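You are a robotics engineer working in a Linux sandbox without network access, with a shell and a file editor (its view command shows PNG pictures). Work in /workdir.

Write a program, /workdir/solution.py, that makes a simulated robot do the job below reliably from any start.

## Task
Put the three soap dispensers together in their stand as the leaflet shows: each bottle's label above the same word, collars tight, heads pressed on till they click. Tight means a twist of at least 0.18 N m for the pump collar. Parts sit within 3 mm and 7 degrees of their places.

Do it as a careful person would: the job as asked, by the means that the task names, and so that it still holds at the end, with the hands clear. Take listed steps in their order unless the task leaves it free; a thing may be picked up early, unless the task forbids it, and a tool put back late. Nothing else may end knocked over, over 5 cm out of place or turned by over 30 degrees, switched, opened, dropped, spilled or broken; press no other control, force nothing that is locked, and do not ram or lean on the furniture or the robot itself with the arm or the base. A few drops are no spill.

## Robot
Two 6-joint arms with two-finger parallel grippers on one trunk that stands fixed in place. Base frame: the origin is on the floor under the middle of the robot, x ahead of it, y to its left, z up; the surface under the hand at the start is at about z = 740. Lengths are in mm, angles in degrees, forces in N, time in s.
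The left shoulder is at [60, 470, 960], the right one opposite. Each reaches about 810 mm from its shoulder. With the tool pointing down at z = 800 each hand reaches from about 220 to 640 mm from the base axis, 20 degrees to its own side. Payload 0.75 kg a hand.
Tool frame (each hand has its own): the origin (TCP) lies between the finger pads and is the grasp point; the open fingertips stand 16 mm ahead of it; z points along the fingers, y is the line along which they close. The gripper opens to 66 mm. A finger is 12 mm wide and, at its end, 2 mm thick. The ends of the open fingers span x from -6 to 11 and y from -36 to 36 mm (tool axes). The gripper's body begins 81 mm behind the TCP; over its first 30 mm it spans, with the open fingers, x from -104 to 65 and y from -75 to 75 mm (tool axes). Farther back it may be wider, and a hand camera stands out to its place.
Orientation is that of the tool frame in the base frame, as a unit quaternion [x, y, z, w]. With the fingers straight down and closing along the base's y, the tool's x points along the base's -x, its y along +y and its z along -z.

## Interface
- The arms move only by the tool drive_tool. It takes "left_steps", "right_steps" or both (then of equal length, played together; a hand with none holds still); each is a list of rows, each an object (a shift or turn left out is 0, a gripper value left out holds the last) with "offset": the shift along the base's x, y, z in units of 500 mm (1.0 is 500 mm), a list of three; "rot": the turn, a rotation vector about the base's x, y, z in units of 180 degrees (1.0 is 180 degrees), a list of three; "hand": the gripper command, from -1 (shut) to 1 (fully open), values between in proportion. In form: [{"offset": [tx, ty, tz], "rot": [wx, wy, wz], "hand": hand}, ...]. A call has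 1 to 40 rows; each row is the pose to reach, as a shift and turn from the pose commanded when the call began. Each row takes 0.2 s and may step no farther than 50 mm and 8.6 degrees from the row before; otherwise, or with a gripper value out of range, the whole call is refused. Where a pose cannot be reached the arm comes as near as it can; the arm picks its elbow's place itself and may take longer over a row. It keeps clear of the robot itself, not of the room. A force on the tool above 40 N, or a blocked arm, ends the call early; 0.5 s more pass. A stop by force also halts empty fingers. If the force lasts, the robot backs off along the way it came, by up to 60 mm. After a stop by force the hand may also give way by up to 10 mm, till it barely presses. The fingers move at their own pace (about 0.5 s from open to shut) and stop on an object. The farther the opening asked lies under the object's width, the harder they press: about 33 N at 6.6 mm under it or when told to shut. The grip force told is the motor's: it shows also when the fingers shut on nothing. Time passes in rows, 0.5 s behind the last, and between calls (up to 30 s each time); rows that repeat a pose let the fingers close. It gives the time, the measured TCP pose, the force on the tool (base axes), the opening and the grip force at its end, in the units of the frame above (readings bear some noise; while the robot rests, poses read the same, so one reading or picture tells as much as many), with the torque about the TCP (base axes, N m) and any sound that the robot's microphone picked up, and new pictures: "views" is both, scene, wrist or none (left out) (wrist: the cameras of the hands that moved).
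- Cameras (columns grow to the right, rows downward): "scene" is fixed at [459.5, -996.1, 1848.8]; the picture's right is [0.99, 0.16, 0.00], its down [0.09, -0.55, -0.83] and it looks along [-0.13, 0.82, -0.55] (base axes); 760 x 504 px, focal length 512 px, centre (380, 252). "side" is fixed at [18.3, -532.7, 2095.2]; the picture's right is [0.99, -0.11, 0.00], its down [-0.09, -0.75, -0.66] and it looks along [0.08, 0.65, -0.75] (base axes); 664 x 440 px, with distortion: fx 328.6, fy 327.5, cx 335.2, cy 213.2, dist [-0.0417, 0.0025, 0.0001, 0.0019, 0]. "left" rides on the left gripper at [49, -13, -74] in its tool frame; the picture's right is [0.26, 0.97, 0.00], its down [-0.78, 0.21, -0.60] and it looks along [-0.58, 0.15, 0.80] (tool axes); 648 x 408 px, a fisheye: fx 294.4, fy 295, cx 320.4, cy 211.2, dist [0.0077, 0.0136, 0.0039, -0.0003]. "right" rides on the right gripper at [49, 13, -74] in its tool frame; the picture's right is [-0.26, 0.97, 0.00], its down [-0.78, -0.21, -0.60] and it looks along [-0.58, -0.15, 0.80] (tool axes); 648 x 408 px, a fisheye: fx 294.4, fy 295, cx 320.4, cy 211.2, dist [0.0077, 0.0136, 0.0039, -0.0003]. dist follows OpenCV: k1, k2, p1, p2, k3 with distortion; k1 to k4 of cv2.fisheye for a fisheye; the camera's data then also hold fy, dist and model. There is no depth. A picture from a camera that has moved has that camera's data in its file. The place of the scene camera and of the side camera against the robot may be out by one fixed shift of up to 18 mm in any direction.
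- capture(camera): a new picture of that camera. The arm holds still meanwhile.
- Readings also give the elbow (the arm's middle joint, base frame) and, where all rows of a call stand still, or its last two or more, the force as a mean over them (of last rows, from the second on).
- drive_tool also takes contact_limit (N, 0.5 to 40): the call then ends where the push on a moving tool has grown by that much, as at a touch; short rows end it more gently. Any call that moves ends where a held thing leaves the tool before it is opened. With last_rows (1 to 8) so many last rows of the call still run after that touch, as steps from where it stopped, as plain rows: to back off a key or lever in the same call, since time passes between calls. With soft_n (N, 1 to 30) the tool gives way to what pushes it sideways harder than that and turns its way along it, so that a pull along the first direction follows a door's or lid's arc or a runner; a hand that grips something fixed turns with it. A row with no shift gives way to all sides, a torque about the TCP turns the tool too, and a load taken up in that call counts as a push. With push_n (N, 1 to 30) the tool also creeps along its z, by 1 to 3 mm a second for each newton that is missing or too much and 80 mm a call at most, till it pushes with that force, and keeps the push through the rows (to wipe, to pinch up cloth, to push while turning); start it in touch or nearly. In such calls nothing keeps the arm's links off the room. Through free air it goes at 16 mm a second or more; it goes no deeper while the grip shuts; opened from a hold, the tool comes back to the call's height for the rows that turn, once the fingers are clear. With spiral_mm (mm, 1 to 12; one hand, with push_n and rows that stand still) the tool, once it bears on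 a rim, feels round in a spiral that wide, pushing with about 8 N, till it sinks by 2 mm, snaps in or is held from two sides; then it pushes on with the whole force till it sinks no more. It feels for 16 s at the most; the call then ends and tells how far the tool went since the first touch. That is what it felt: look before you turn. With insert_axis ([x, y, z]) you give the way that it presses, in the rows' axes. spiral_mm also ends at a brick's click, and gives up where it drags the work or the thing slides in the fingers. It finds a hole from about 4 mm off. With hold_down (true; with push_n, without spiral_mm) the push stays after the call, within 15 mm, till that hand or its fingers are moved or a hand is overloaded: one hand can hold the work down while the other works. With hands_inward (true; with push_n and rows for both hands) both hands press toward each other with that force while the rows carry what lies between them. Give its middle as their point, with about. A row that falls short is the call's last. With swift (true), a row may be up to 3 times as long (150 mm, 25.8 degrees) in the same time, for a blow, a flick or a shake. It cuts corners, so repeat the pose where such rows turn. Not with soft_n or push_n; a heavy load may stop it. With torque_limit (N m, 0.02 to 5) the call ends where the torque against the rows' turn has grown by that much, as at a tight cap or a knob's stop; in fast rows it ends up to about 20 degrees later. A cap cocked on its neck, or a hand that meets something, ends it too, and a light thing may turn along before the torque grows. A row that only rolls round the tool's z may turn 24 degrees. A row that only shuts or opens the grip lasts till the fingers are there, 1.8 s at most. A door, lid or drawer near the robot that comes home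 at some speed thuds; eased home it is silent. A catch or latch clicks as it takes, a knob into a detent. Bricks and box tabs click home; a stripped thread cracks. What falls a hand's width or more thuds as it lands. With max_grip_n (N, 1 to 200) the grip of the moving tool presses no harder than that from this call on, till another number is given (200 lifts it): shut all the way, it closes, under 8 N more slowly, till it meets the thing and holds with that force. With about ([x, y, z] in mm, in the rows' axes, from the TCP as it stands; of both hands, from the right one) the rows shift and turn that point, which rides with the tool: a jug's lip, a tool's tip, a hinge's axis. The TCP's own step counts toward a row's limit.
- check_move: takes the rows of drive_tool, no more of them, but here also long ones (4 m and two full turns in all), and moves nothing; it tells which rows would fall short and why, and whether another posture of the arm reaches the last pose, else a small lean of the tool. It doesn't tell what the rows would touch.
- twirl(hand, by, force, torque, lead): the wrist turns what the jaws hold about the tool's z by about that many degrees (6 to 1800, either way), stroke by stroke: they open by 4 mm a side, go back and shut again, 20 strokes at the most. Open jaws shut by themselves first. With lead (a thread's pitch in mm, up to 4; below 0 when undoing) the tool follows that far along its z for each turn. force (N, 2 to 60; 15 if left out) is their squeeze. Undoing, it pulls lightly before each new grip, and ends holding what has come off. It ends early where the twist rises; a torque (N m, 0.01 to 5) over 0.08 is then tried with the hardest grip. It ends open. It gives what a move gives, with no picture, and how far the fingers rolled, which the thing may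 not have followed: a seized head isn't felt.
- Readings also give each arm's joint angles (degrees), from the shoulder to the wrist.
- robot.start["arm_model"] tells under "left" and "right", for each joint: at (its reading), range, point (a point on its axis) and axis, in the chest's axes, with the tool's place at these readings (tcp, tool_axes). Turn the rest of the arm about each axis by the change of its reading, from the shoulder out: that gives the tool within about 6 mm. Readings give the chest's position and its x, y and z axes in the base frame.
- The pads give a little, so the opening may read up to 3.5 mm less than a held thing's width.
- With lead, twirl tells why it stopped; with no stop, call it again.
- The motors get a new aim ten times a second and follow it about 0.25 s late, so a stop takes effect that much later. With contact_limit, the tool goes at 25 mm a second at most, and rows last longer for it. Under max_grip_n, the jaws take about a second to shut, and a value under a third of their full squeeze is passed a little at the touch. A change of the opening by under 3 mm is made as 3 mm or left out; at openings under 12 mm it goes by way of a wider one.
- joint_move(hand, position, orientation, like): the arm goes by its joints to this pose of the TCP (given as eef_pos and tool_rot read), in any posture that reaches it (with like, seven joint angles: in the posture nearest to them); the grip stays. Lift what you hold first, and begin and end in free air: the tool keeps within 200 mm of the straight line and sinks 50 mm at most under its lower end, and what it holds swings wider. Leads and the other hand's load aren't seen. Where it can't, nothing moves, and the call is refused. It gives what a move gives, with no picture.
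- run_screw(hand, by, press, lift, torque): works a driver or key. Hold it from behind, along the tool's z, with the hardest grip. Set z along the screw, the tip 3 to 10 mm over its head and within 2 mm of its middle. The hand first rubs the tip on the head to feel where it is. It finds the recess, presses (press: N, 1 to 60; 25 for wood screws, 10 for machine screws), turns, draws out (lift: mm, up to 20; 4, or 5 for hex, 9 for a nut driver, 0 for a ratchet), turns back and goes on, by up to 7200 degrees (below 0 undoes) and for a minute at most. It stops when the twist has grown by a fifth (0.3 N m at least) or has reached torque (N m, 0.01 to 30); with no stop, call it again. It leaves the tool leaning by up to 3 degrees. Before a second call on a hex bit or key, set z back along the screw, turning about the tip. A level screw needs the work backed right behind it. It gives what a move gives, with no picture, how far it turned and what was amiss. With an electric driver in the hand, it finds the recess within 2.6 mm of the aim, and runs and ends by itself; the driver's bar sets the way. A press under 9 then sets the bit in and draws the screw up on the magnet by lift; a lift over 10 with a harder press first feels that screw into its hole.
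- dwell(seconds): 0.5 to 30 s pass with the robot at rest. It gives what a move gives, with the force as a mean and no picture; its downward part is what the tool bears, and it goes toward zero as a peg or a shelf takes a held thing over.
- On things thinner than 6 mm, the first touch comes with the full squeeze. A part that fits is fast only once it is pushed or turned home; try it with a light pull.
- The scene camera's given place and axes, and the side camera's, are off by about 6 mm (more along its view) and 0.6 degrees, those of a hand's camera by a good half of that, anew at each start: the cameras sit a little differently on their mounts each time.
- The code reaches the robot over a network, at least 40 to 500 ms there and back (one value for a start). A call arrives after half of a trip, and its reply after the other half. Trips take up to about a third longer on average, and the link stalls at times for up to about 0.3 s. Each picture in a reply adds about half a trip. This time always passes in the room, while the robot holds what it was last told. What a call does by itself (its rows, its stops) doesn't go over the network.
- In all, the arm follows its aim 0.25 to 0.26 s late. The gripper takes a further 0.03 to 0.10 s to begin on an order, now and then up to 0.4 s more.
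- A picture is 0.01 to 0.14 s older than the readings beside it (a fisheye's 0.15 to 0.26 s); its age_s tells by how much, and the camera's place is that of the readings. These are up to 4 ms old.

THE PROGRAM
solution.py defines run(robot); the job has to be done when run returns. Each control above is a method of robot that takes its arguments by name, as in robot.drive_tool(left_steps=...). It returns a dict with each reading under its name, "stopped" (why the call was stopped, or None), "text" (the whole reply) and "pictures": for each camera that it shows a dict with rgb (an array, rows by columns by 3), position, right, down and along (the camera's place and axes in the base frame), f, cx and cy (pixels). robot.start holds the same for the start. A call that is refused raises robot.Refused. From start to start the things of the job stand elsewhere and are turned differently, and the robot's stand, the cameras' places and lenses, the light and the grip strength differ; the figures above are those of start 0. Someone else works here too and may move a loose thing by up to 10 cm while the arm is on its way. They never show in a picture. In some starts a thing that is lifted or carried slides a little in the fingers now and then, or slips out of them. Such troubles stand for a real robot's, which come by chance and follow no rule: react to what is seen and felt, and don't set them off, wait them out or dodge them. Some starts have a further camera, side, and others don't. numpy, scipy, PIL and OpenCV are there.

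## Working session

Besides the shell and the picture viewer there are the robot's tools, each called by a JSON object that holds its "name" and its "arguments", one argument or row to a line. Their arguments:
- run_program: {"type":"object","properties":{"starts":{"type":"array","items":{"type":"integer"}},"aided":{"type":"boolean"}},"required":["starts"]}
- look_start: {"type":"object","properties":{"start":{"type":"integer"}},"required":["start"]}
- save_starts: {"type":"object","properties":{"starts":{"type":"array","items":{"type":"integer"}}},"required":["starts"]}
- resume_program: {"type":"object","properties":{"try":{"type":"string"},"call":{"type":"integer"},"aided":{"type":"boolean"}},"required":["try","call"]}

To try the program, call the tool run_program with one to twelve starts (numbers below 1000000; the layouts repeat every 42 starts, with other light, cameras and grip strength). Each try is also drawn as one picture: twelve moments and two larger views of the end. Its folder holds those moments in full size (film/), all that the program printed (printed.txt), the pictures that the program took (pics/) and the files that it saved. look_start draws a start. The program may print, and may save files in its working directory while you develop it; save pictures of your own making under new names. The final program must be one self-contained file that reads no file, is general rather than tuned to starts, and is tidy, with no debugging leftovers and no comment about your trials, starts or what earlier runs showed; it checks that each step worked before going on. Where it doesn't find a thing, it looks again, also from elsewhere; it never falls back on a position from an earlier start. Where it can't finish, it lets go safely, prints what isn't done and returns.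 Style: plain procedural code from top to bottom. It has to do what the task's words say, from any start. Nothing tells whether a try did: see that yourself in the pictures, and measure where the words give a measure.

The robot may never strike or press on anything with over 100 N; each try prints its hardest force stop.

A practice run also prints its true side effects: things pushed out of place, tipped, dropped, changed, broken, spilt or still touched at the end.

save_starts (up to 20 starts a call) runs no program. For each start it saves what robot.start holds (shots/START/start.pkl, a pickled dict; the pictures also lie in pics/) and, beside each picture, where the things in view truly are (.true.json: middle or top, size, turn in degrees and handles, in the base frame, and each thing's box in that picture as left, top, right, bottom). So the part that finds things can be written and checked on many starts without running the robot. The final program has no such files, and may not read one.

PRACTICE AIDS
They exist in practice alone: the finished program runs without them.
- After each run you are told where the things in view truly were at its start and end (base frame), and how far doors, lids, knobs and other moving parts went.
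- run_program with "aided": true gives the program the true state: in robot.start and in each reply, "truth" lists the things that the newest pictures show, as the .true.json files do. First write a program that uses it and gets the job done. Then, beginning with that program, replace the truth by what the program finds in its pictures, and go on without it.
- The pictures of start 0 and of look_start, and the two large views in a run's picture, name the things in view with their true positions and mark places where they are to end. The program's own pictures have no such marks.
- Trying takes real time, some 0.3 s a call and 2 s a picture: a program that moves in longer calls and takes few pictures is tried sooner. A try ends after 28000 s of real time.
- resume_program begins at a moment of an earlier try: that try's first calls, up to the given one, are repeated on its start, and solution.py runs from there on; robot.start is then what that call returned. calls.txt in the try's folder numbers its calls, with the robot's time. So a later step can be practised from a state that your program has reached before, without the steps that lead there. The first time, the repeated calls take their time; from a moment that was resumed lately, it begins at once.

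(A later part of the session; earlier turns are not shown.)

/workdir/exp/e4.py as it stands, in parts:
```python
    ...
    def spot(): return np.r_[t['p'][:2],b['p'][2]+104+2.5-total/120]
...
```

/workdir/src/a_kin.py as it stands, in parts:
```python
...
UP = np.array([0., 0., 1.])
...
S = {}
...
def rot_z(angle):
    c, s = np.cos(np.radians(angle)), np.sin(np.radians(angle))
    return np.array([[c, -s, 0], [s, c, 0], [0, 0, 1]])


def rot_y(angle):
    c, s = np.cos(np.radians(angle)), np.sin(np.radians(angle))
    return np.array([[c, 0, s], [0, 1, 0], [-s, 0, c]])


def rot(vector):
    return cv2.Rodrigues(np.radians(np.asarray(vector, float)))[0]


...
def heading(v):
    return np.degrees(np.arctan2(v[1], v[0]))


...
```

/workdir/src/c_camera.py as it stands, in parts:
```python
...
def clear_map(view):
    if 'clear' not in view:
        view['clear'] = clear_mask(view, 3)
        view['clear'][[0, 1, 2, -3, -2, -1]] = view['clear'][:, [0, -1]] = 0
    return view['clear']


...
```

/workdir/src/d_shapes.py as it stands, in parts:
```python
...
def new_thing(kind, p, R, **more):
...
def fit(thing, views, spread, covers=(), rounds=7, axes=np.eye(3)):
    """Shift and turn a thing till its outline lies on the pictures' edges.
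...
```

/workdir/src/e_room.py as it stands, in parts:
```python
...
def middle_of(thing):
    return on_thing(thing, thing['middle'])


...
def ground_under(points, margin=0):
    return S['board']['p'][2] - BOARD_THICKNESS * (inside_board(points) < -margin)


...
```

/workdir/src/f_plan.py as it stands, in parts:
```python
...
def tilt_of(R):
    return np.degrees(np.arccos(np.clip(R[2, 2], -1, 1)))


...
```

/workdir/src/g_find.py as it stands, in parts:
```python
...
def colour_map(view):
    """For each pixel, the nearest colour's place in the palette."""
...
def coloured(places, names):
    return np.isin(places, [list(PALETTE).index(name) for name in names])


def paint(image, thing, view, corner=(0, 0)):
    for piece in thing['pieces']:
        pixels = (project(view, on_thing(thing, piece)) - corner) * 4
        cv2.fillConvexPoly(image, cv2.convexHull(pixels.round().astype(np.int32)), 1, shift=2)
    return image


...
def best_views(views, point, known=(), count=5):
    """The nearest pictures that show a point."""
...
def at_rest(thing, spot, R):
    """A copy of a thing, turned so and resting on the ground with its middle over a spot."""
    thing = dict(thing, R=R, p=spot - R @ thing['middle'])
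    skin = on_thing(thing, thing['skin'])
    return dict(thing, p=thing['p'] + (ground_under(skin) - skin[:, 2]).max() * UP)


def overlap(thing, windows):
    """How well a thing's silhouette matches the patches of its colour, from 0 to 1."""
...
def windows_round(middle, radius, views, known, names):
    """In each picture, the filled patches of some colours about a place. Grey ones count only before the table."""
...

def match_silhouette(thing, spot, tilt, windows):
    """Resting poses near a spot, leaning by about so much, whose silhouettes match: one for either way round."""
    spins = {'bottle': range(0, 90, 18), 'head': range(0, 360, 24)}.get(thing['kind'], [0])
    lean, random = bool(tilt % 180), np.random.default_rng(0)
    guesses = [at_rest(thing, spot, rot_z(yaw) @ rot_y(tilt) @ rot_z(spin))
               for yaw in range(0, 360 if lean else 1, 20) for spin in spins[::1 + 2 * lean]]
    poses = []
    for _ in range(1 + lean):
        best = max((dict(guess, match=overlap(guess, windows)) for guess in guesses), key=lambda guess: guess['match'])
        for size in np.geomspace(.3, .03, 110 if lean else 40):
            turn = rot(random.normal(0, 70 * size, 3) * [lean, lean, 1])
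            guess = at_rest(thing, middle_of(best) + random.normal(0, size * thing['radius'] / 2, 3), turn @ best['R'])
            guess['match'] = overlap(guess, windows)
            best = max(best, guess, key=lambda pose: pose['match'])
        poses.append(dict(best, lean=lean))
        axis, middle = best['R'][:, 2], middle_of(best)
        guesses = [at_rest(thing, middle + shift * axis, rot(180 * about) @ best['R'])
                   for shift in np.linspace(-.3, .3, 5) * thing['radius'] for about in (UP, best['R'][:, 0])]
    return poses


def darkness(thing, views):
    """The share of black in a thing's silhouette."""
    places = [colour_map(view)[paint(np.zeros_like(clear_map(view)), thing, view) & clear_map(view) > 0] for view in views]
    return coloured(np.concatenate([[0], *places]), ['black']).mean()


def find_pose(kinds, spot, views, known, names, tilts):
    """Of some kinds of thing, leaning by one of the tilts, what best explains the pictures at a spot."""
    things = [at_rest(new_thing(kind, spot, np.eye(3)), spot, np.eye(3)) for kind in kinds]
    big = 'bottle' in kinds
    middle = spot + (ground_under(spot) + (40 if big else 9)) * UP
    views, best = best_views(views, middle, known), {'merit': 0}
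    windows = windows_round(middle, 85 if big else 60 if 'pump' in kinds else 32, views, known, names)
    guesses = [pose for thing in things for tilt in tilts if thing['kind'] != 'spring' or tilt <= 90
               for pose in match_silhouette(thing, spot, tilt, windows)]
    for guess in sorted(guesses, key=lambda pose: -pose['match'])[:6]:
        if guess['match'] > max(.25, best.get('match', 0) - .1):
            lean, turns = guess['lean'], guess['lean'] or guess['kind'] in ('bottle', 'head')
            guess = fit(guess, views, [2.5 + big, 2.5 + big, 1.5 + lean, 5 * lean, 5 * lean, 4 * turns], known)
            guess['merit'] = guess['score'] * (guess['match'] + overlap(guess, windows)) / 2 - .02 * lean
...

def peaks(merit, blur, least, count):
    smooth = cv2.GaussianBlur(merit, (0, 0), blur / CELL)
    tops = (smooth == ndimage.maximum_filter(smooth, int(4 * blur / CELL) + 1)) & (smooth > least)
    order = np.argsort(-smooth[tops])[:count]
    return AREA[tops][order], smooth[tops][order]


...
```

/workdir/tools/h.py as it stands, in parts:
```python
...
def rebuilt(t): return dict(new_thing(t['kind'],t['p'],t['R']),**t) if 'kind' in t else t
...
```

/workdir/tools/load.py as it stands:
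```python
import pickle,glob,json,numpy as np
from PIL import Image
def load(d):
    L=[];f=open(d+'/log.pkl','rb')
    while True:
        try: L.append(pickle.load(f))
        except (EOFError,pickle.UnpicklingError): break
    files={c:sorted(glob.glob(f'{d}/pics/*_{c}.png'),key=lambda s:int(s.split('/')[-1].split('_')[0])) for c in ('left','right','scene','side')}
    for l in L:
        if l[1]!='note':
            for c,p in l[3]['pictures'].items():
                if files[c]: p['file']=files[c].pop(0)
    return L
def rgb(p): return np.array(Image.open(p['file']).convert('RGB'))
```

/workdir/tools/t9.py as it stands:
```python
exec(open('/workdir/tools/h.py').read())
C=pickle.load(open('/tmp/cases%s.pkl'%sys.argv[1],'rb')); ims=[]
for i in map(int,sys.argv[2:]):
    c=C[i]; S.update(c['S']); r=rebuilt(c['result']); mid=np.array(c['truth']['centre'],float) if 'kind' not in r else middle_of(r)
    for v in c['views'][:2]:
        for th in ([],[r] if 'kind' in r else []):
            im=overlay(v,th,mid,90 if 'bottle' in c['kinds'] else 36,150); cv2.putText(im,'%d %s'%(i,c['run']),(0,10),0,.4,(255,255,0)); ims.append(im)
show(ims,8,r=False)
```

```bash
cd /workdir; python tools/t9.py 015 0 1 2 5 7 8 10 13 15 16 17 18 4 14; for s in 438 444 457; do echo == $s; grep -vE "miss|merit 0.00|label|parked" runs/015_start$s/dev.txt | sed "s/'collar', 'head', 'spring'/CHS/; s/[][]//g" | awk '!/merit 0.[4-9]/ || !/ [12] /' | cut -c1-150; done
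```

```text
== 438
11 62s room cpu 12
11 62s pose 620.  422.5 CHS 2 collar 621.6 421.1 751.1 yaw 13 tilt 0 merit 0.23 score 0.68
11 62s pose 292.5  15.  CHS 2 spring 291.8  13.7 751.9 yaw 0 tilt 0 merit 0.34 score 0.55
11 62s pose 647.5 155.  'collar', 'head' 2 head 644.7 160.  738.3 yaw 62 tilt 0 merit 0.32 score 0.46
14 103s looked 325.   227.5  758.63 ('left', 151), ('left', 152)
16 116s looked 315.   327.5  758.63 ('left', 151), ('left', 152)
18 128s looked 422.5  122.5  758.63 ('left', 152), ('left', 150)
21 147s looked  390.   -205.    758.63 ('right', 150), ('right', 151)
21 147s pose  390. -205. 'collar', 'head' 6 collar  400.6 -247.9  756.1 yaw -26 tilt 30 merit 0.07 score 0.20
24 166s looked 620.   422.5  758.63 ('left', 153), ('left', 150)
24 166s pose 620.  422.5 'collar', 'head' 6 collar 628.4 423.8 773.9 yaw 126 tilt 142 merit 0.16 score 0.33
26 183s looked 292.5   15.   758.63 ('left', 150), ('left', 152)
26 183s searched 18 cpu 50
== 444
11 60s room cpu 11
11 60s pose 625. 445. 'bottle' 1 bottle 610.1 437.7 748.5 yaw 59 tilt 0 merit 0.36 score 0.60
11 60s pose 625. 445. 'bottle' 4 bottle 610.1 437.7 748.5 yaw 59 tilt 0 merit 0.36 score 0.60
14 90s looked 610.12 437.73 802.05 ('left', 208), ('left', 211)
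14 90s pose 465.   12.5 CHS 2 spring 464.3  11.8 748.4 yaw 10 tilt 0 merit 0.39 score 0.49
14 90s pose 650. 265. 'head', 'spring' 2 spring 651.2 263.1 735.6 yaw 35 tilt 0 merit 0.37 score 0.48
14 90s pose 617.5 130.  'head', 'spring' 2 spring 616.8 127.9 748.4 yaw -19 tilt 0 merit 0.29 score 0.42
14 90s pose  650.  -102.5 'head' 2 head  656.4 -125.   755.2 yaw -104 tilt 180 merit 0.24 score 0.40
16 112s looked 322.5  165.   756.37 ('left', 151), ('left', 149)
18 123s looked 302.5  257.5  756.37 ('left', 152), ('left', 151)
20 141s looked 465.    12.5  756.37 ('left', 149), ('left', 151)
22 157s looked 337.5  607.5  756.37 ('left', 151), ('left', 151)
24 173s looked 650.   265.   744.37 ('left', 147), ('left', 191)
26 183s looked 617.5  130.   744.37 ('left', 191), ('left', 189)
26 183s searched 19 cpu 46
== 457
11 57s room cpu 11
11 57s pose  645. -110. 'head', 'spring' 2 spring  647.2 -109.   738.8 yaw -8 tilt 0 merit 0.37 score 0.49
11 57s pose 297.5  77.5 'head', 'spring' 2 spring 298.5  78.1 752.5 yaw 20 tilt 0 merit 0.27 score 0.53
11 57s pose 327.5  20.  'head', 'spring' 2 spring 327.8  18.5 750.7 yaw 20 tilt 0 merit 0.38 score 0.53
11 57s pose  657.5 -327.5 'head', 'spring' 2 head  651.3 -320.   758.9 yaw 107 tilt 180 merit 0.25 score 0.36
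11 57s pose 270.  352.5 'head', 'spring' 2 spring 269.  349.5 751.8 yaw 11 tilt 0 merit 0.06 score 0.24
14 98s looked  422.5  -220.    758.24 ('right', 149), ('right', 148)
16 110s looked  325.   -347.5   758.24 ('right', 148), ('right', 147)
19 125s looked 440.   320.   758.24 ('left', 152), ('left', 155)
22 140s looked  645.   -110.    746.24 ('right', 249), ('right', 248)
25 157s looked 297.5   77.5  758.24 ('right', 149), ('left', 153)
25 157s pose 297.5  77.5 'head', 'spring' 6 spring 298.2  79.1 751.8 yaw -123 tilt 3 merit 0.39 score 0.54
27 171s looked 327.5   20.   758.24 ('left', 154), ('left', 154)
27 171s searched 19 cpu 48
```

View /workdir/view/a.png

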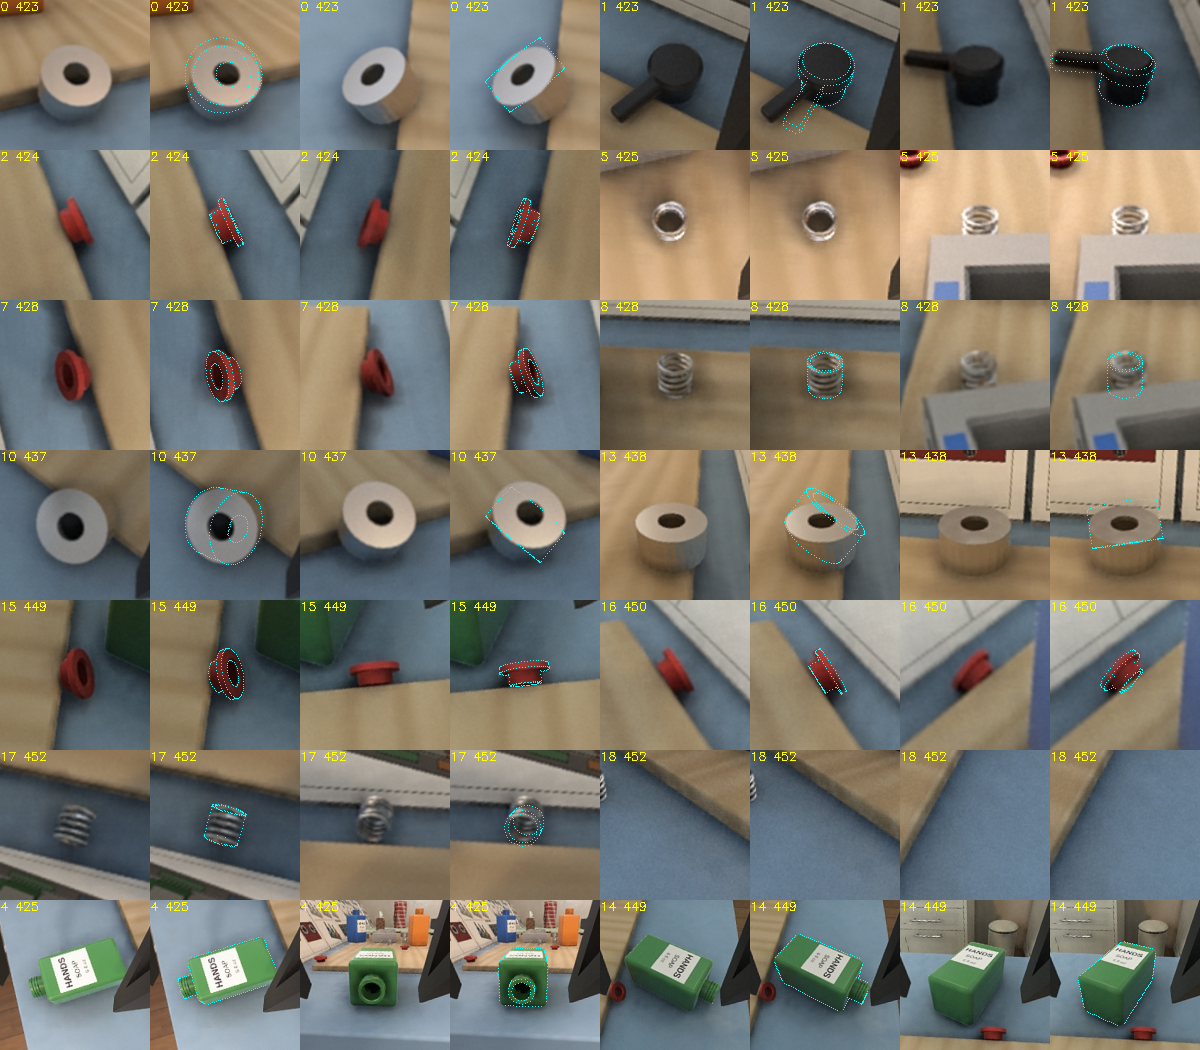

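```bash
cd /workdir; cat runs/015_*/dev.txt | grep " pose " | grep -E "\] [12] [a-z]" | sed 's/.*\] [12] //' | python -c "
import sys,collections
D=collections.defaultdict(list)
for l in sys.stdin:
    w=l.split(); D[w[0]].append('%s/%s%s'%(w[-1][2:],w[-3][2:],'u' if w[-5]=='180' else ''))
for k,v in D.items(): print(k,*sorted(v))"
```

```text
bottle 23/09 24/11 26/12 26/17 27/14 31/24 33/25 39/29 56/45 57/30 58/42 58/45 58/45 58/46 58/49 60/36 60/43 60/45 61/40 61/43 61/44 61/48 61/48 62/42 62/43 62/47 62/48 62/48 62/52 62/52 63/38 63/41 63/42 63/47 64/39 64/46 64/49 64/49 65/46 65/51 66/43 67/49 69/56
seal 38/13u 40/20 44/19 47/19 63/55 63/58 64/56 64/60 65/55 65/56 65/57 65/58 65/58 65/59 66/56 66/58 66/58 66/59 66/60 66/60 66/61 67/61 68/57 68/61 68/61 68/62 69/60 69/62 69/62 69/62 70/61 70/63 70/64 70/65 70/65 71/62
head 36/25u 39/20 40/24u 46/32 50/31 64/44 64/47 64/50 65/48 65/49 65/52 65/52 65/52 66/43 67/49 67/54 67/54 67/54u 67/55 68/45 68/51 68/51 68/52 68/52 68/57 68/58 69/49 69/50 69/50u 69/52 69/52 70/47 70/48 70/51 70/53 70/55
collar 08/03u 18/06 21/06 22/09 24/10 25/10u 39/25 46/29 58/41 60/44 60/49 61/44 62/41 62/47 63/43 63/44 63/46 64/45 64/52 65/42 65/44 65/52 65/52 66/48 66/49 66/50 66/53 66/56 67/46 67/52 67/53 67/56 68/23 68/33 68/48 69/51 69/52 70/53 71/47 71/55 71/58 73/57
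spring 24/06 40/29 41/22 42/29 42/33 43/16 43/31 43/32 44/30 44/35 46/37 47/27 47/40 48/26 48/35 48/37 48/38 49/37 49/39 50/36 50/43 51/35 51/41 52/31 52/44 53/27 53/32 53/37 53/38 55/25 55/34 55/43 55/47 56/47 57/25 60/45 67/41
```

```bash
cd /workdir; grep -E "head.*tilt 180" runs/015_*/dev.txt | cut -c1-170; python - <<'EOF'
s=open('/workdir/src/g_find.py').read()
s=s.replace('''(ground_under(skin) - skin[:, 2]).max() * UP)''','''(ground_under(skin, -3) - skin[:, 2]).max() * UP)''')
a=s.index('def match_silhouette'); b=s.index('def peaks')
s=s[:a]+'''def match_silhouette(thing, spot, tilt, windows):
    """Resting poses near a spot, leaning by about so much, whose silhouettes match: one for either way round."""
    spins = {'bottle': range(0, 90, 18), 'head': range(0, 360, 24)}.get(thing['kind'], [0])
    lean, random = bool(tilt % 180), np.random.default_rng(0)
    guesses = [at_rest(thing, spot, rot_z(yaw) @ rot_y(tilt) @ rot_z(spin))
               for yaw in range(0, 360 if lean else 1, 20) for spin in spins[::1 + 2 * lean]]
    poses = []
    for _ in range(1 + lean):
        best = max((dict(guess, match=overlap(guess, windows)) for guess in guesses), key=lambda guess: guess['match'])
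        for size in np.geomspace(.3, .03, 110 if lean else 40):
            turn = rot(random.normal(0, 70 * size, 3) * [lean, lean, 1])
            guess = at_rest(thing, middle_of(best) + random.normal(0, size * thing['radius'] / 2, 3), turn @ best['R'])
            guess['match'] = overlap(guess, windows)
            best = max(best, guess, key=lambda pose: pose['match'])
        poses.append(dict(best, spread=[2.5, 2.5, 1.5 + lean, 5 * lean, 5 * lean, 4]))
        axis, middle = best['R'][:, 2], middle_of(best)
        guesses = [at_rest(thing, middle + shift * axis, rot(180 * about) @ best['R'])
                   for shift in np.linspace(-.3, .3, 5) * thing['radius'] for about in (UP, best['R'][:, 0])]
    return poses


def match_edges(thing, spot, tilt, views):
    """The same for shiny things, which have no silhouette of their own colour."""
    lean = bool(tilt % 180)
    slant = 9 * bool(tilt % 90)
    poses = [fit(at_rest(thing, spot, rot_z(yaw) @ rot_y(tilt)), views[:2], [5, 5, 1 + slant / 3, slant, slant, 14 * lean], rounds=3)
             for yaw in range(0, 360 if lean else 1, 45)]
    return [dict(pose, match=pose['score'] + .25, spread=[2, 2, 1.5, slant / 2, slant / 2, 5 * lean])
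            for pose in sorted(poses, key=lambda pose: -pose['score'])[:2]]


def darkness(thing, views):
    """The share of black in a thing's silhouette."""
    places = [colour_map(view)[paint(np.zeros_like(clear_map(view)), thing, view) & clear_map(view) > 0] for view in views]
    return coloured(np.concatenate([[0], *places]), ['black']).mean()


def find_pose(kinds, spot, views, known, names, tilts):
    """Of some kinds of thing, leaning by one of the tilts, what best explains the pictures at a spot."""
    big = 'bottle' in kinds
    middle = spot + (ground_under(spot) + (40 if big else 9)) * UP
    views, best = best_views(views, middle, known), {'merit': 0, 'score': 0}
    windows = windows_round(middle, 85 if big else 60 if 'pump' in kinds else 32, views, known, names)
    dark = darkness(at_rest(new_thing('spring', spot, np.eye(3)), spot, np.eye(3)), views)
    for kind in kinds:
        if not big and (dark < .1 if kind == 'head' else dark > .5):
            continue
        thing, guesses = new_thing(kind, spot, np.eye(3)), []
        for tilt in [tilt for tilt in tilts if kind != 'spring' or tilt <= 90]:
            if kind in ('collar', 'spring') and len(tilts) > 2:
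                guesses += match_edges(thing, spot, tilt, views)
            else:
                guesses += match_silhouette(thing, spot, tilt, windows)
        guesses.sort(key=lambda pose: -pose['match'])
        for guess in guesses[:5]:
            if guess['match'] > max(.25, guesses[0]['match'] - .15):
                guess = fit(guess, views, guess['spread'], known)
                guess['merit'] = guess['score'] + .2 * overlap(guess, windows) - .04 * (guess['spread'][3] > 0)
                if big or (darkness(guess, views) > .3) == (kind == 'head'):
                    best = max(best, dict(guess, views=views), key=lambda pose: pose['merit'])
    return best


'''+s[b:]
open('/workdir/src/g_find.py','w').write(s)
EOF
cat > tools/t10.py <<'EOF'
exec(open('/workdir/tools/h.py').read())
f='/tmp/cases%s.pkl'%sys.argv[1]; C=pickle.load(open(f,'rb'))
for i in list(map(int,sys.argv[2:])) or range(len(C)):
    c=C[i]; S.update(c['S']); t0=time.process_time(); t=c['truth']; k=c['kinds']
    if k[0] not in('bottle','seal'): k=['collar','head','spring','pump']
    r=find_pose(k,c['spot'],c['views'],[rebuilt(u) for u in c['known']],c['names'],[0,20,45,90] if 'bottle' in k else [0,30,60,90,135,180])
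    print(i,c['run'],t['name'],t['centre'],t['tilt'],t['yaw'],'->',r.get('kind'),(middle_of(r).round(),int(tilt_of(r['R'])),int(heading(r['R'][:,0]))) if 'R' in r else '','m%.2f s%.2f'%(r['merit'],r.get('score',0)),'%.0fs'%(time.process_time()-t0),flush=True)
    pickle.dump({k:v for k,v in r.items() if k!='views'},open('/tmp/res%d.pkl'%i,'wb'))
EOF
(python tools/t10.py 015 0 1 2 3 4 5 7 8 9 >/tmp/o1 & python tools/t10.py 015 10 11 12 13 14 15 16 17 18 20 >/tmp/o2; wait); cat /tmp/o1 /tmp/o2
```

```text
runs/015_start438/dev.txt:11 62s pose [ 462.5 -312.5] ['collar', 'head', 'spring'] 2 head [ 460.8 -312.   759. ] yaw -65 tilt 180 merit 0.50 score 0.69
runs/015_start444/dev.txt:14 90s pose [ 650.  -102.5] ['head'] 2 head [ 656.4 -125.   755.2] yaw -104 tilt 180 merit 0.24 score 0.40
runs/015_start449/dev.txt:14 87s pose [ 490. -320.] ['collar', 'head', 'spring'] 2 head [ 488.2 -320.2  759.7] yaw 12 tilt 180 merit 0.54 score 0.67
runs/015_start457/dev.txt:11 57s pose [ 657.5 -327.5] ['head', 'spring'] 2 head [ 651.3 -320.   758.9] yaw 107 tilt 180 merit 0.25 score 0.36
0 423 pump collar [450.0, 435.0, 756.0] 29 -16.0 -> collar (array([454., 432., 754.]), 30, 85) m0.73 s0.64 16s
1 423 pump head [624.0, -81.0, 750.0] 0 -109.0 -> head (array([634., -90., 749.]), 95, 170) m0.57 s0.46 5s
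2 424 neck seal [639.0, 390.0, 751.0] 72 -43.0 -> seal (array([646., 381., 756.]), 73, 79) m0.67 s0.55 2s
3 425 blue dispenser bottle [563.0, 33.0, 805.0] 0 -125.0 -> bottle (array([565.,  30., 803.]), 0, -127) m0.72 s0.63 3s
4 425 green dispenser bottle [464.0, 458.0, 765.0] 90 1.0 -> bottle (array([469., 455., 764.]), 89, 148) m0.74 s0.61 2s
5 425 pump spring [447.0, 99.0, 760.0] 0 -95.0 -> spring (array([449.,  97., 760.]), 0, 0) m0.57 s0.54 11s
7 428 neck seal [631.0, 543.0, 750.0] 65 -33.0 -> seal (array([620., 548., 752.]), 65, -18) m0.72 s0.59 3s
8 428 pump spring [587.0, 80.0, 760.0] 0 -105.0 -> spring (array([581.,  83., 762.]), 0, 0) m0.43 s0.41 9s
9 437 green dispenser bottle [612.0, 185.0, 794.0] 45 180.0 -> bottle (array([613., 189., 793.]), 43, 1) m0.65 s0.53 3s
10 437 pump collar [504.0, 406.0, 757.0] 34 143.0 -> collar (array([502., 410., 755.]), 34, 136) m0.62 s0.56 16s
11 437 pump spring [375.0, 79.0, 760.0] 0 13.0 -> spring (array([377.,  82., 759.]), 0, 0) m0.59 s0.49 12s
12 437 pump spring [337.0, 91.0, 760.0] 0 -8.0 -> spring (array([338.,  93., 759.]), 0, 0) m0.63 s0.50 14s
13 438 pump collar [626.0, 421.0, 761.0] 0 123.0 -> collar (array([622., 422., 760.]), 0, 0) m0.67 s0.62 10s
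14 449 green dispenser bottle [522.0, 696.0, 765.0] 90 -24.0 -> bottle (array([519., 695., 762.]), 89, 125) m0.64 s0.55 3s
15 449 neck seal [545.0, 626.0, 750.0] 62 -119.0 -> seal (array([541., 625., 746.]), 62, 57) m0.77 s0.63 2s
16 450 neck seal [696.0, 494.0, 750.0] 67 143.0 -> seal (array([699., 492., 747.]), 66, 24) m0.66 s0.55 2s
17 452 pump spring [655.0, 295.0, 748.0] 90 86.0 -> spring (array([655., 292., 752.]), 90, 178) m0.58 s0.44 13s
18 452 pump spring [439.0, -298.0, 748.0] 180 -35.0 -> collar (array([ 433., -290.,  768.]), 65, 93) m0.26 s0.30 10s
20 457 pump spring [295.0, 77.0, 760.0] 0 -8.0 -> spring (array([298.,  79., 759.]), 0, 0) m0.66 s0.52 11s
```

```bash
cd /workdir; ls; wc -l src/*.py exp/*.py tools/*.py; cat src/a_kin.py src/b_motion.py
```

```text
__pycache__
exp
pics
runs
shots
solution.py
src
src_old1
src_old2
start0
tools
view
   107 src/a_kin.py
   196 src/b_motion.py
   173 src/c_camera.py
   180 src/d_shapes.py
   145 src/e_room.py
    77 src/f_plan.py
   304 src/g_find.py
   128 src/h_search.py
    62 exp/common.py
    24 exp/dev.py
    52 exp/e1.py
    72 exp/e2.py
    97 exp/e3.py
   104 exp/e4.py
    41 exp/e5.py
    13 exp/e6.py
    11 tools/an1.py
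    17 tools/an2.py
    10 tools/anch.py
    21 tools/anom.py
    32 tools/base0.py
    30 tools/cal1.py
    42 tools/cal2.py
    68 tools/cal3.py
    13 tools/cam0.py
    18 tools/devlog.py
    45 tools/dims.py
    47 tools/fitk.py
    88 tools/h.py
     9 tools/kin.py
    21 tools/kin0.py
    14 tools/load.py
    35 tools/mock0.py
    18 tools/mont.py
     3 tools/rows.py
    18 tools/servo.py
    63 tools/sfm.py
    29 tools/slk.py
    41 tools/slkfit.py
    12 tools/t1.py
     8 tools/t10.py
    21 tools/t2.py
    12 tools/t3.py
    11 tools/t4.py
    28 tools/t5.py
     9 tools/t6.py
    15 tools/t7.py
    15 tools/t8.py
     8 tools/t9.py
    10 tools/tab.py
    12 tools/tab2.py
    17 tools/tips.py
  2646 total
import itertools

import numpy as np
import cv2
from scipy import ndimage
from scipy.spatial.transform import Rotation

cv2.setNumThreads(1)

# ---------------------------------------------------------------- arm geometry

HANDS = ('left', 'right')
SIDE = {'left': -1, 'right': 1}
OTHER = {'left': 'right', 'right': 'left'}
UP = np.array([0., 0., 1.])
DOWN = np.diag([-1., 1., -1.])
JOINT_LOW = np.array([-120, -95, 24, -165, 14, -168.])
JOINT_HIGH = np.array([120, 67, 165, 165, 121, 168.])
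WRIST_TO_TCP = 199.75
S = {}


class Trouble(Exception):
    pass


def unit(v):
    v = np.asarray(v, float)
    return v / (np.linalg.norm(v, axis=-1, keepdims=True) + 1e-12)


def norm(v):
    return np.linalg.norm(v, axis=-1)


def wrap(angle):
    return (angle + 180) % 360 - 180


def rot_z(angle):
    c, s = np.cos(np.radians(angle)), np.sin(np.radians(angle))
    return np.array([[c, -s, 0], [s, c, 0], [0, 0, 1]])


def rot_y(angle):
    c, s = np.cos(np.radians(angle)), np.sin(np.radians(angle))
    return np.array([[c, 0, s], [0, 1, 0], [-s, 0, c]])


def rot(vector):
    return cv2.Rodrigues(np.radians(np.asarray(vector, float)))[0]


def rotvec(R):
    return Rotation.from_matrix(R).as_rotvec(degrees=True)


def heading(v):
    return np.degrees(np.arctan2(v[1], v[0]))


def tool_frame(yaw, tilt=0.):
    """Fingers down; the camera looks toward yaw and the fingers lean that way by tilt."""
    return rot_z(yaw) @ rot_y(-tilt) @ DOWN


def shoulder(hand):
    return np.array([60., -470. * SIDE[hand], 960.])


def links(hand, q):
    """Elbow, wrist, TCP and the frames that carry the six joint axes."""
    s = SIDE[hand]
    R1 = rot_z(s * q[0])
    elbow = shoulder(hand) + R1 @ rot_y(q[1]) @ [60., 0., 300.]
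    R3 = R1 @ rot_y(q[1] + q[2])
    wrist = elbow + 300 * R3[:, 2]
    R4 = R3 @ rot_z(s * q[3])
    R6 = R4 @ rot_y(q[4]) @ rot_z(s * q[5])
    axes = np.array([s * UP, R1[:, 1], R1[:, 1], s * R3[:, 2], R4[:, 1], s * R6[:, 2]])
    return elbow, wrist, wrist + WRIST_TO_TCP * R6[:, 2], R6, axes


def forward(hand, q):
    return links(hand, q)[2:4]


def jacobian(hand, q, point):
    """Shift of a point on the tool (mm) and turn of the tool (degrees) per degree of each joint."""
    elbow, wrist, _, _, axes = links(hand, q)
    pivots = np.array([shoulder(hand), shoulder(hand), elbow, wrist, wrist, wrist])
    return np.vstack([np.cross(axes, point - pivots).T * np.pi / 180, axes.T])


def inverse(hand, p, R):
    s = SIDE[hand]
    w = p - WRIST_TO_TCP * R[:, 2] - shoulder(hand)
    upper, crank = np.hypot(60, 300), np.degrees(np.arctan2(60, 300))
    c = (w @ w - upper ** 2 - 300 ** 2) / (600 * upper)
    if abs(c) > 1:
        return None
    bend = np.arccos(c)
    lean = np.degrees(np.arctan2(np.hypot(w[0], w[1]), w[2]) - np.arctan2(300 * np.sin(bend), upper + 300 * c))
    M = (rot_z(heading(w)) @ rot_y(lean + np.degrees(bend))).T @ R
    return np.array([s * heading(w), lean - crank, np.degrees(bend) + crank, s * heading(M[:, 2]),
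                     np.degrees(np.arccos(np.clip(M[2, 2], -1, 1))), s * heading([-M[2, 0], M[2, 1]])])



# ---------------------------------------------------------------- moving the arms

# Degrees that each joint gives under one N m.
GIVE = np.array([.18, .18, .16, .55, .55, .55])
TIP = np.array([3., 0., 16.])


def take(reply):
    """Keep a reply's readings and hand pictures."""
    S['reply'] = reply
    S['snaps'] += 'snap' in reply.get('text', '').partition('heard')[2]
    for hand in HANDS:
        R = Rotation.from_quat(reply[hand + '_tool_rot']).as_matrix()
        q = inverse(hand, np.array(reply[hand + '_eef_pos']), R)
        if q is not None:
            S['q'][hand] = q
        if hand in reply.get('pictures', {}):
            keep_view(hand, reply['pictures'][hand])
    return reply


def pose(hand):
    return forward(hand, S['q'][hand] + S['offset'][hand])


def place_of(hand, point=TIP):
    p, R = pose(hand)
    return p + R @ point


def opening(hand):
    return S['reply'][hand + '_opening']


def joints_for(hand, p, R, point=TIP, margin=0.):
    """Joint readings that bring a point of the tool to p, or None where the arm can't."""
    q = inverse(hand, p - R @ point, R)
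    if q is None:
        return None
    q = q - S['offset'][hand]
    return q if np.all((q > JOINT_LOW + margin) & (q < JOINT_HIGH - margin)) else None


def sag_and_friction(hand, q):
    """How far each joint's command has to lead it to bear the arm's weight, and how much more to move it."""
    arm, tool = (np.degrees(jacobian(hand, q, point)[2]) / 500 for point in links(hand, q)[1:3])
    sag = arm * [0, 1.15, .69, 0, 0, 0] + (tool - arm) * [0, 0, .22, 1.36, .53, 0]
    return sag, np.array([.12, max(.3, .95 * abs(arm[1]) - .1), .38, .1, .14, .15])


def play(aims, gaps, **options):
    """Send commanded postures as rows, with an opening for each row (None holds it)."""
    for hand, postures in aims.items():
        p0, R0 = forward(hand, S['aim'][hand])
        options[hand + '_steps'] = rows = []
        for q, gap in zip(postures, gaps):
            p, R = forward(hand, q)
            rows.append({'offset': ((p - p0) / 500).tolist(), 'rot': (rotvec(R @ R0.T) / 180).tolist()})
            if gap is not None:
                rows[-1]['hand'] = float(np.clip(gap / 33 - 1, -1, 1))
    try:
        reply = take(S['robot'].drive_tool(**options))
    except S['robot'].Refused as why:
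        raise Trouble('a move was refused: %s' % why)
    for hand, postures in aims.items():
        S['aim'][hand] = S['q'][hand] if reply['stopped'] else postures[-1]
    return reply


def unhindered(reply):
    if reply['stopped']:
        raise Trouble('a move ended early: %s' % reply['stopped'])


def trim_aim(hand, goal, share):
    """What the tool missed a goal by in free air tells how its command differs from the one reckoned."""
    (p, R), (goal_p, goal_R), (aim_p, aim_R) = (forward(hand, q) for q in (S['q'][hand], goal, S['aim'][hand]))
    S['aim'][hand] = inverse(hand, aim_p + share * (p - goal_p), aim_R @ rot(share * rotvec(goal_R.T @ R)))


def drive(paths, gap=None, late=False, **options):
    """Play joint paths, leading each joint by its sag and friction. Late: the fingers move only at the end."""
    count = max(len(path) for path in paths.values())
    aims = {}
    for hand, path in paths.items():
        last, aims[hand] = S['q'][hand], []
        sag = sag_and_friction(hand, last)[0]
        strain = S['aim'][hand] - last - sag
        for q in list(path) + [path[-1]] * (count - len(path)):
            sag, friction = sag_and_friction(hand, q)
            step = q - last
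            most = np.minimum(12 * abs(step), 1.2) * (abs(step) > 1e-3)
            strain = strain + np.clip(friction * np.sign(step) - strain, -most, most)
            aims[hand].append(q + sag + strain)
            last = q
    return play(aims, [None if late else gap] * (count - 1) + [gap], **options)


def paced(hand, joints_at, speed):
    """Rows along a way (share 0 to 1) that start and end gently and keep within a row's limits."""
    for count in range(1, 39):
        share = np.arange(count + 1) / count
        share = share - .75 * np.sin(2 * np.pi * share) / (2 * np.pi)
        path = [joints_at(s) for s in share]
        if any(q is None for q in path):
            return None
        frames = [forward(hand, q) for q in path]
        if all(norm(a[0] - b[0]) < speed and norm(rotvec(a[1] @ b[1].T)) < 6.5 for a, b in zip(frames, frames[1:])):
            return path[1:]
    return []


def swing_path(hand, goal, speed):
    """By the joints, but with the fingertips never under the lower end."""
    start = S['q'][hand]
    heights = [forward(hand, q)[0][2] for q in (start, goal)]

    def joints_at(share):
        q = start + share * (goal - start)
        p, R = forward(hand, q)
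        level = inverse(hand, p + UP * max(0, np.interp(share, [0, 1], heights) - p[2]), R)
        return q if level is None else level
    return paced(hand, joints_at, speed)


def swing(goals, speed=38, **options):
    paths = {hand: swing_path(hand, q, speed) for hand, q in goals.items()}
    if not all(paths.values()):
        swing({hand: (S['q'][hand] + q) / 2 for hand, q in goals.items()}, speed)
        return swing(goals, speed, **options)
    return drive({hand: path + path[-1:] for hand, path in paths.items()}, **options)


def line_path(hand, p, R, point, speed):
    p0, R0 = place_of(hand, point), pose(hand)[1]
    turn = rotvec(R @ R0.T)
    return paced(hand, lambda s: joints_for(hand, p0 + s * (p - p0), rot(s * turn) @ R0, point, -6), speed)


def slide(hand, p, R, point=TIP, speed=25, **options):
    """A point of the tool goes straight to p."""
    path = line_path(hand, p, R, point, speed)
    if not path:
        raise Trouble('the %s arm has no straight way there' % hand)
    return drive({hand: path + path[-1:]}, **options)


def settle(hand, p, R, point=TIP, across=.7, along=1.5, tries=5):
    """Small corrections. The shoulder sticks and jumps, so the other joints make them where they can."""
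    for _ in range(tries):
        here, now = place_of(hand, point), pose(hand)[1]
        miss, turn = p - here, rotvec(R @ now.T)
        if norm(miss[:2]) < across and abs(miss[2]) < along and norm(turn) < 1.8:
            return True
        weight = np.array([2 / across, 2 / across, 2 / along, 1, 1, 1])
        J = jacobian(hand, S['q'][hand] + S['offset'][hand], here) * weight[:, None]
        wanted, best = np.r_[miss, turn] * weight, None
        for held, cost in (([], 4.), ([1], 1.), ([1, 2], 0.)):
            free = J.copy()
            free[:, held] = 0
            step = np.linalg.solve(free.T @ free + .05 * np.eye(6), free.T @ wanted)
            cost += norm(free @ step - wanted) ** 2
            if best is None or cost < best[0]:
                best = cost, step
        drive({hand: [S['q'][hand] + np.clip(best[1], -1.5, 1.5)] * 2})
    return norm((p - place_of(hand, point))[:2]) < across


def hold_still(hand, gap=None, firm=1., **options):
    """Take the strain out of the arm, but for a share of what friction holds; then open or shut the fingers."""
    sag, friction = sag_and_friction(hand, S['q'][hand])
    start, rest = S['aim'][hand], S['q'][hand] + sag
    eased = rest + np.clip(start - rest, -firm * friction, firm * friction)
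    strain = abs(eased - start).max()
    postures = [*np.linspace(start, eased, 2 + int(strain / 2))[1:]] + [eased] * (1 + (strain > .3))
    return play({hand: postures}, [None] * (len(postures) - 1) + [gap], **options)


def bear_down(hand, force, point, depth=0., **options):
    """Press a point of the tool straight down: each joint is led by as much as it gives under that force."""
    here, R = place_of(hand, point), pose(hand)[1]
    q = joints_for(hand, here - depth * UP, R, point, -20)
    torque = -force * np.degrees(jacobian(hand, q + S['offset'][hand], here)[2]) / 1000
    sag, friction = sag_and_friction(hand, q)
    goal = q + sag + GIVE * torque + friction * np.clip(torque, -1, 1)
    postures = np.linspace(S['aim'][hand], goal, 2 + int(force / 6))[1:]
    return play({hand: [*postures, goal]}, [None] * (len(postures) + 1), **options)


def roll(hand, angle, step=22, **options):
    """Turn the last joint alone, clockwise as the tool looks."""
    start, count = S['aim'][hand], int(abs(angle) / step) + 1
    postures = np.linspace(start, start + [0, 0, 0, 0, 0, SIDE[hand] * angle], count + 1)[1:]
    return play({hand: postures}, [None] * count, **options)
```

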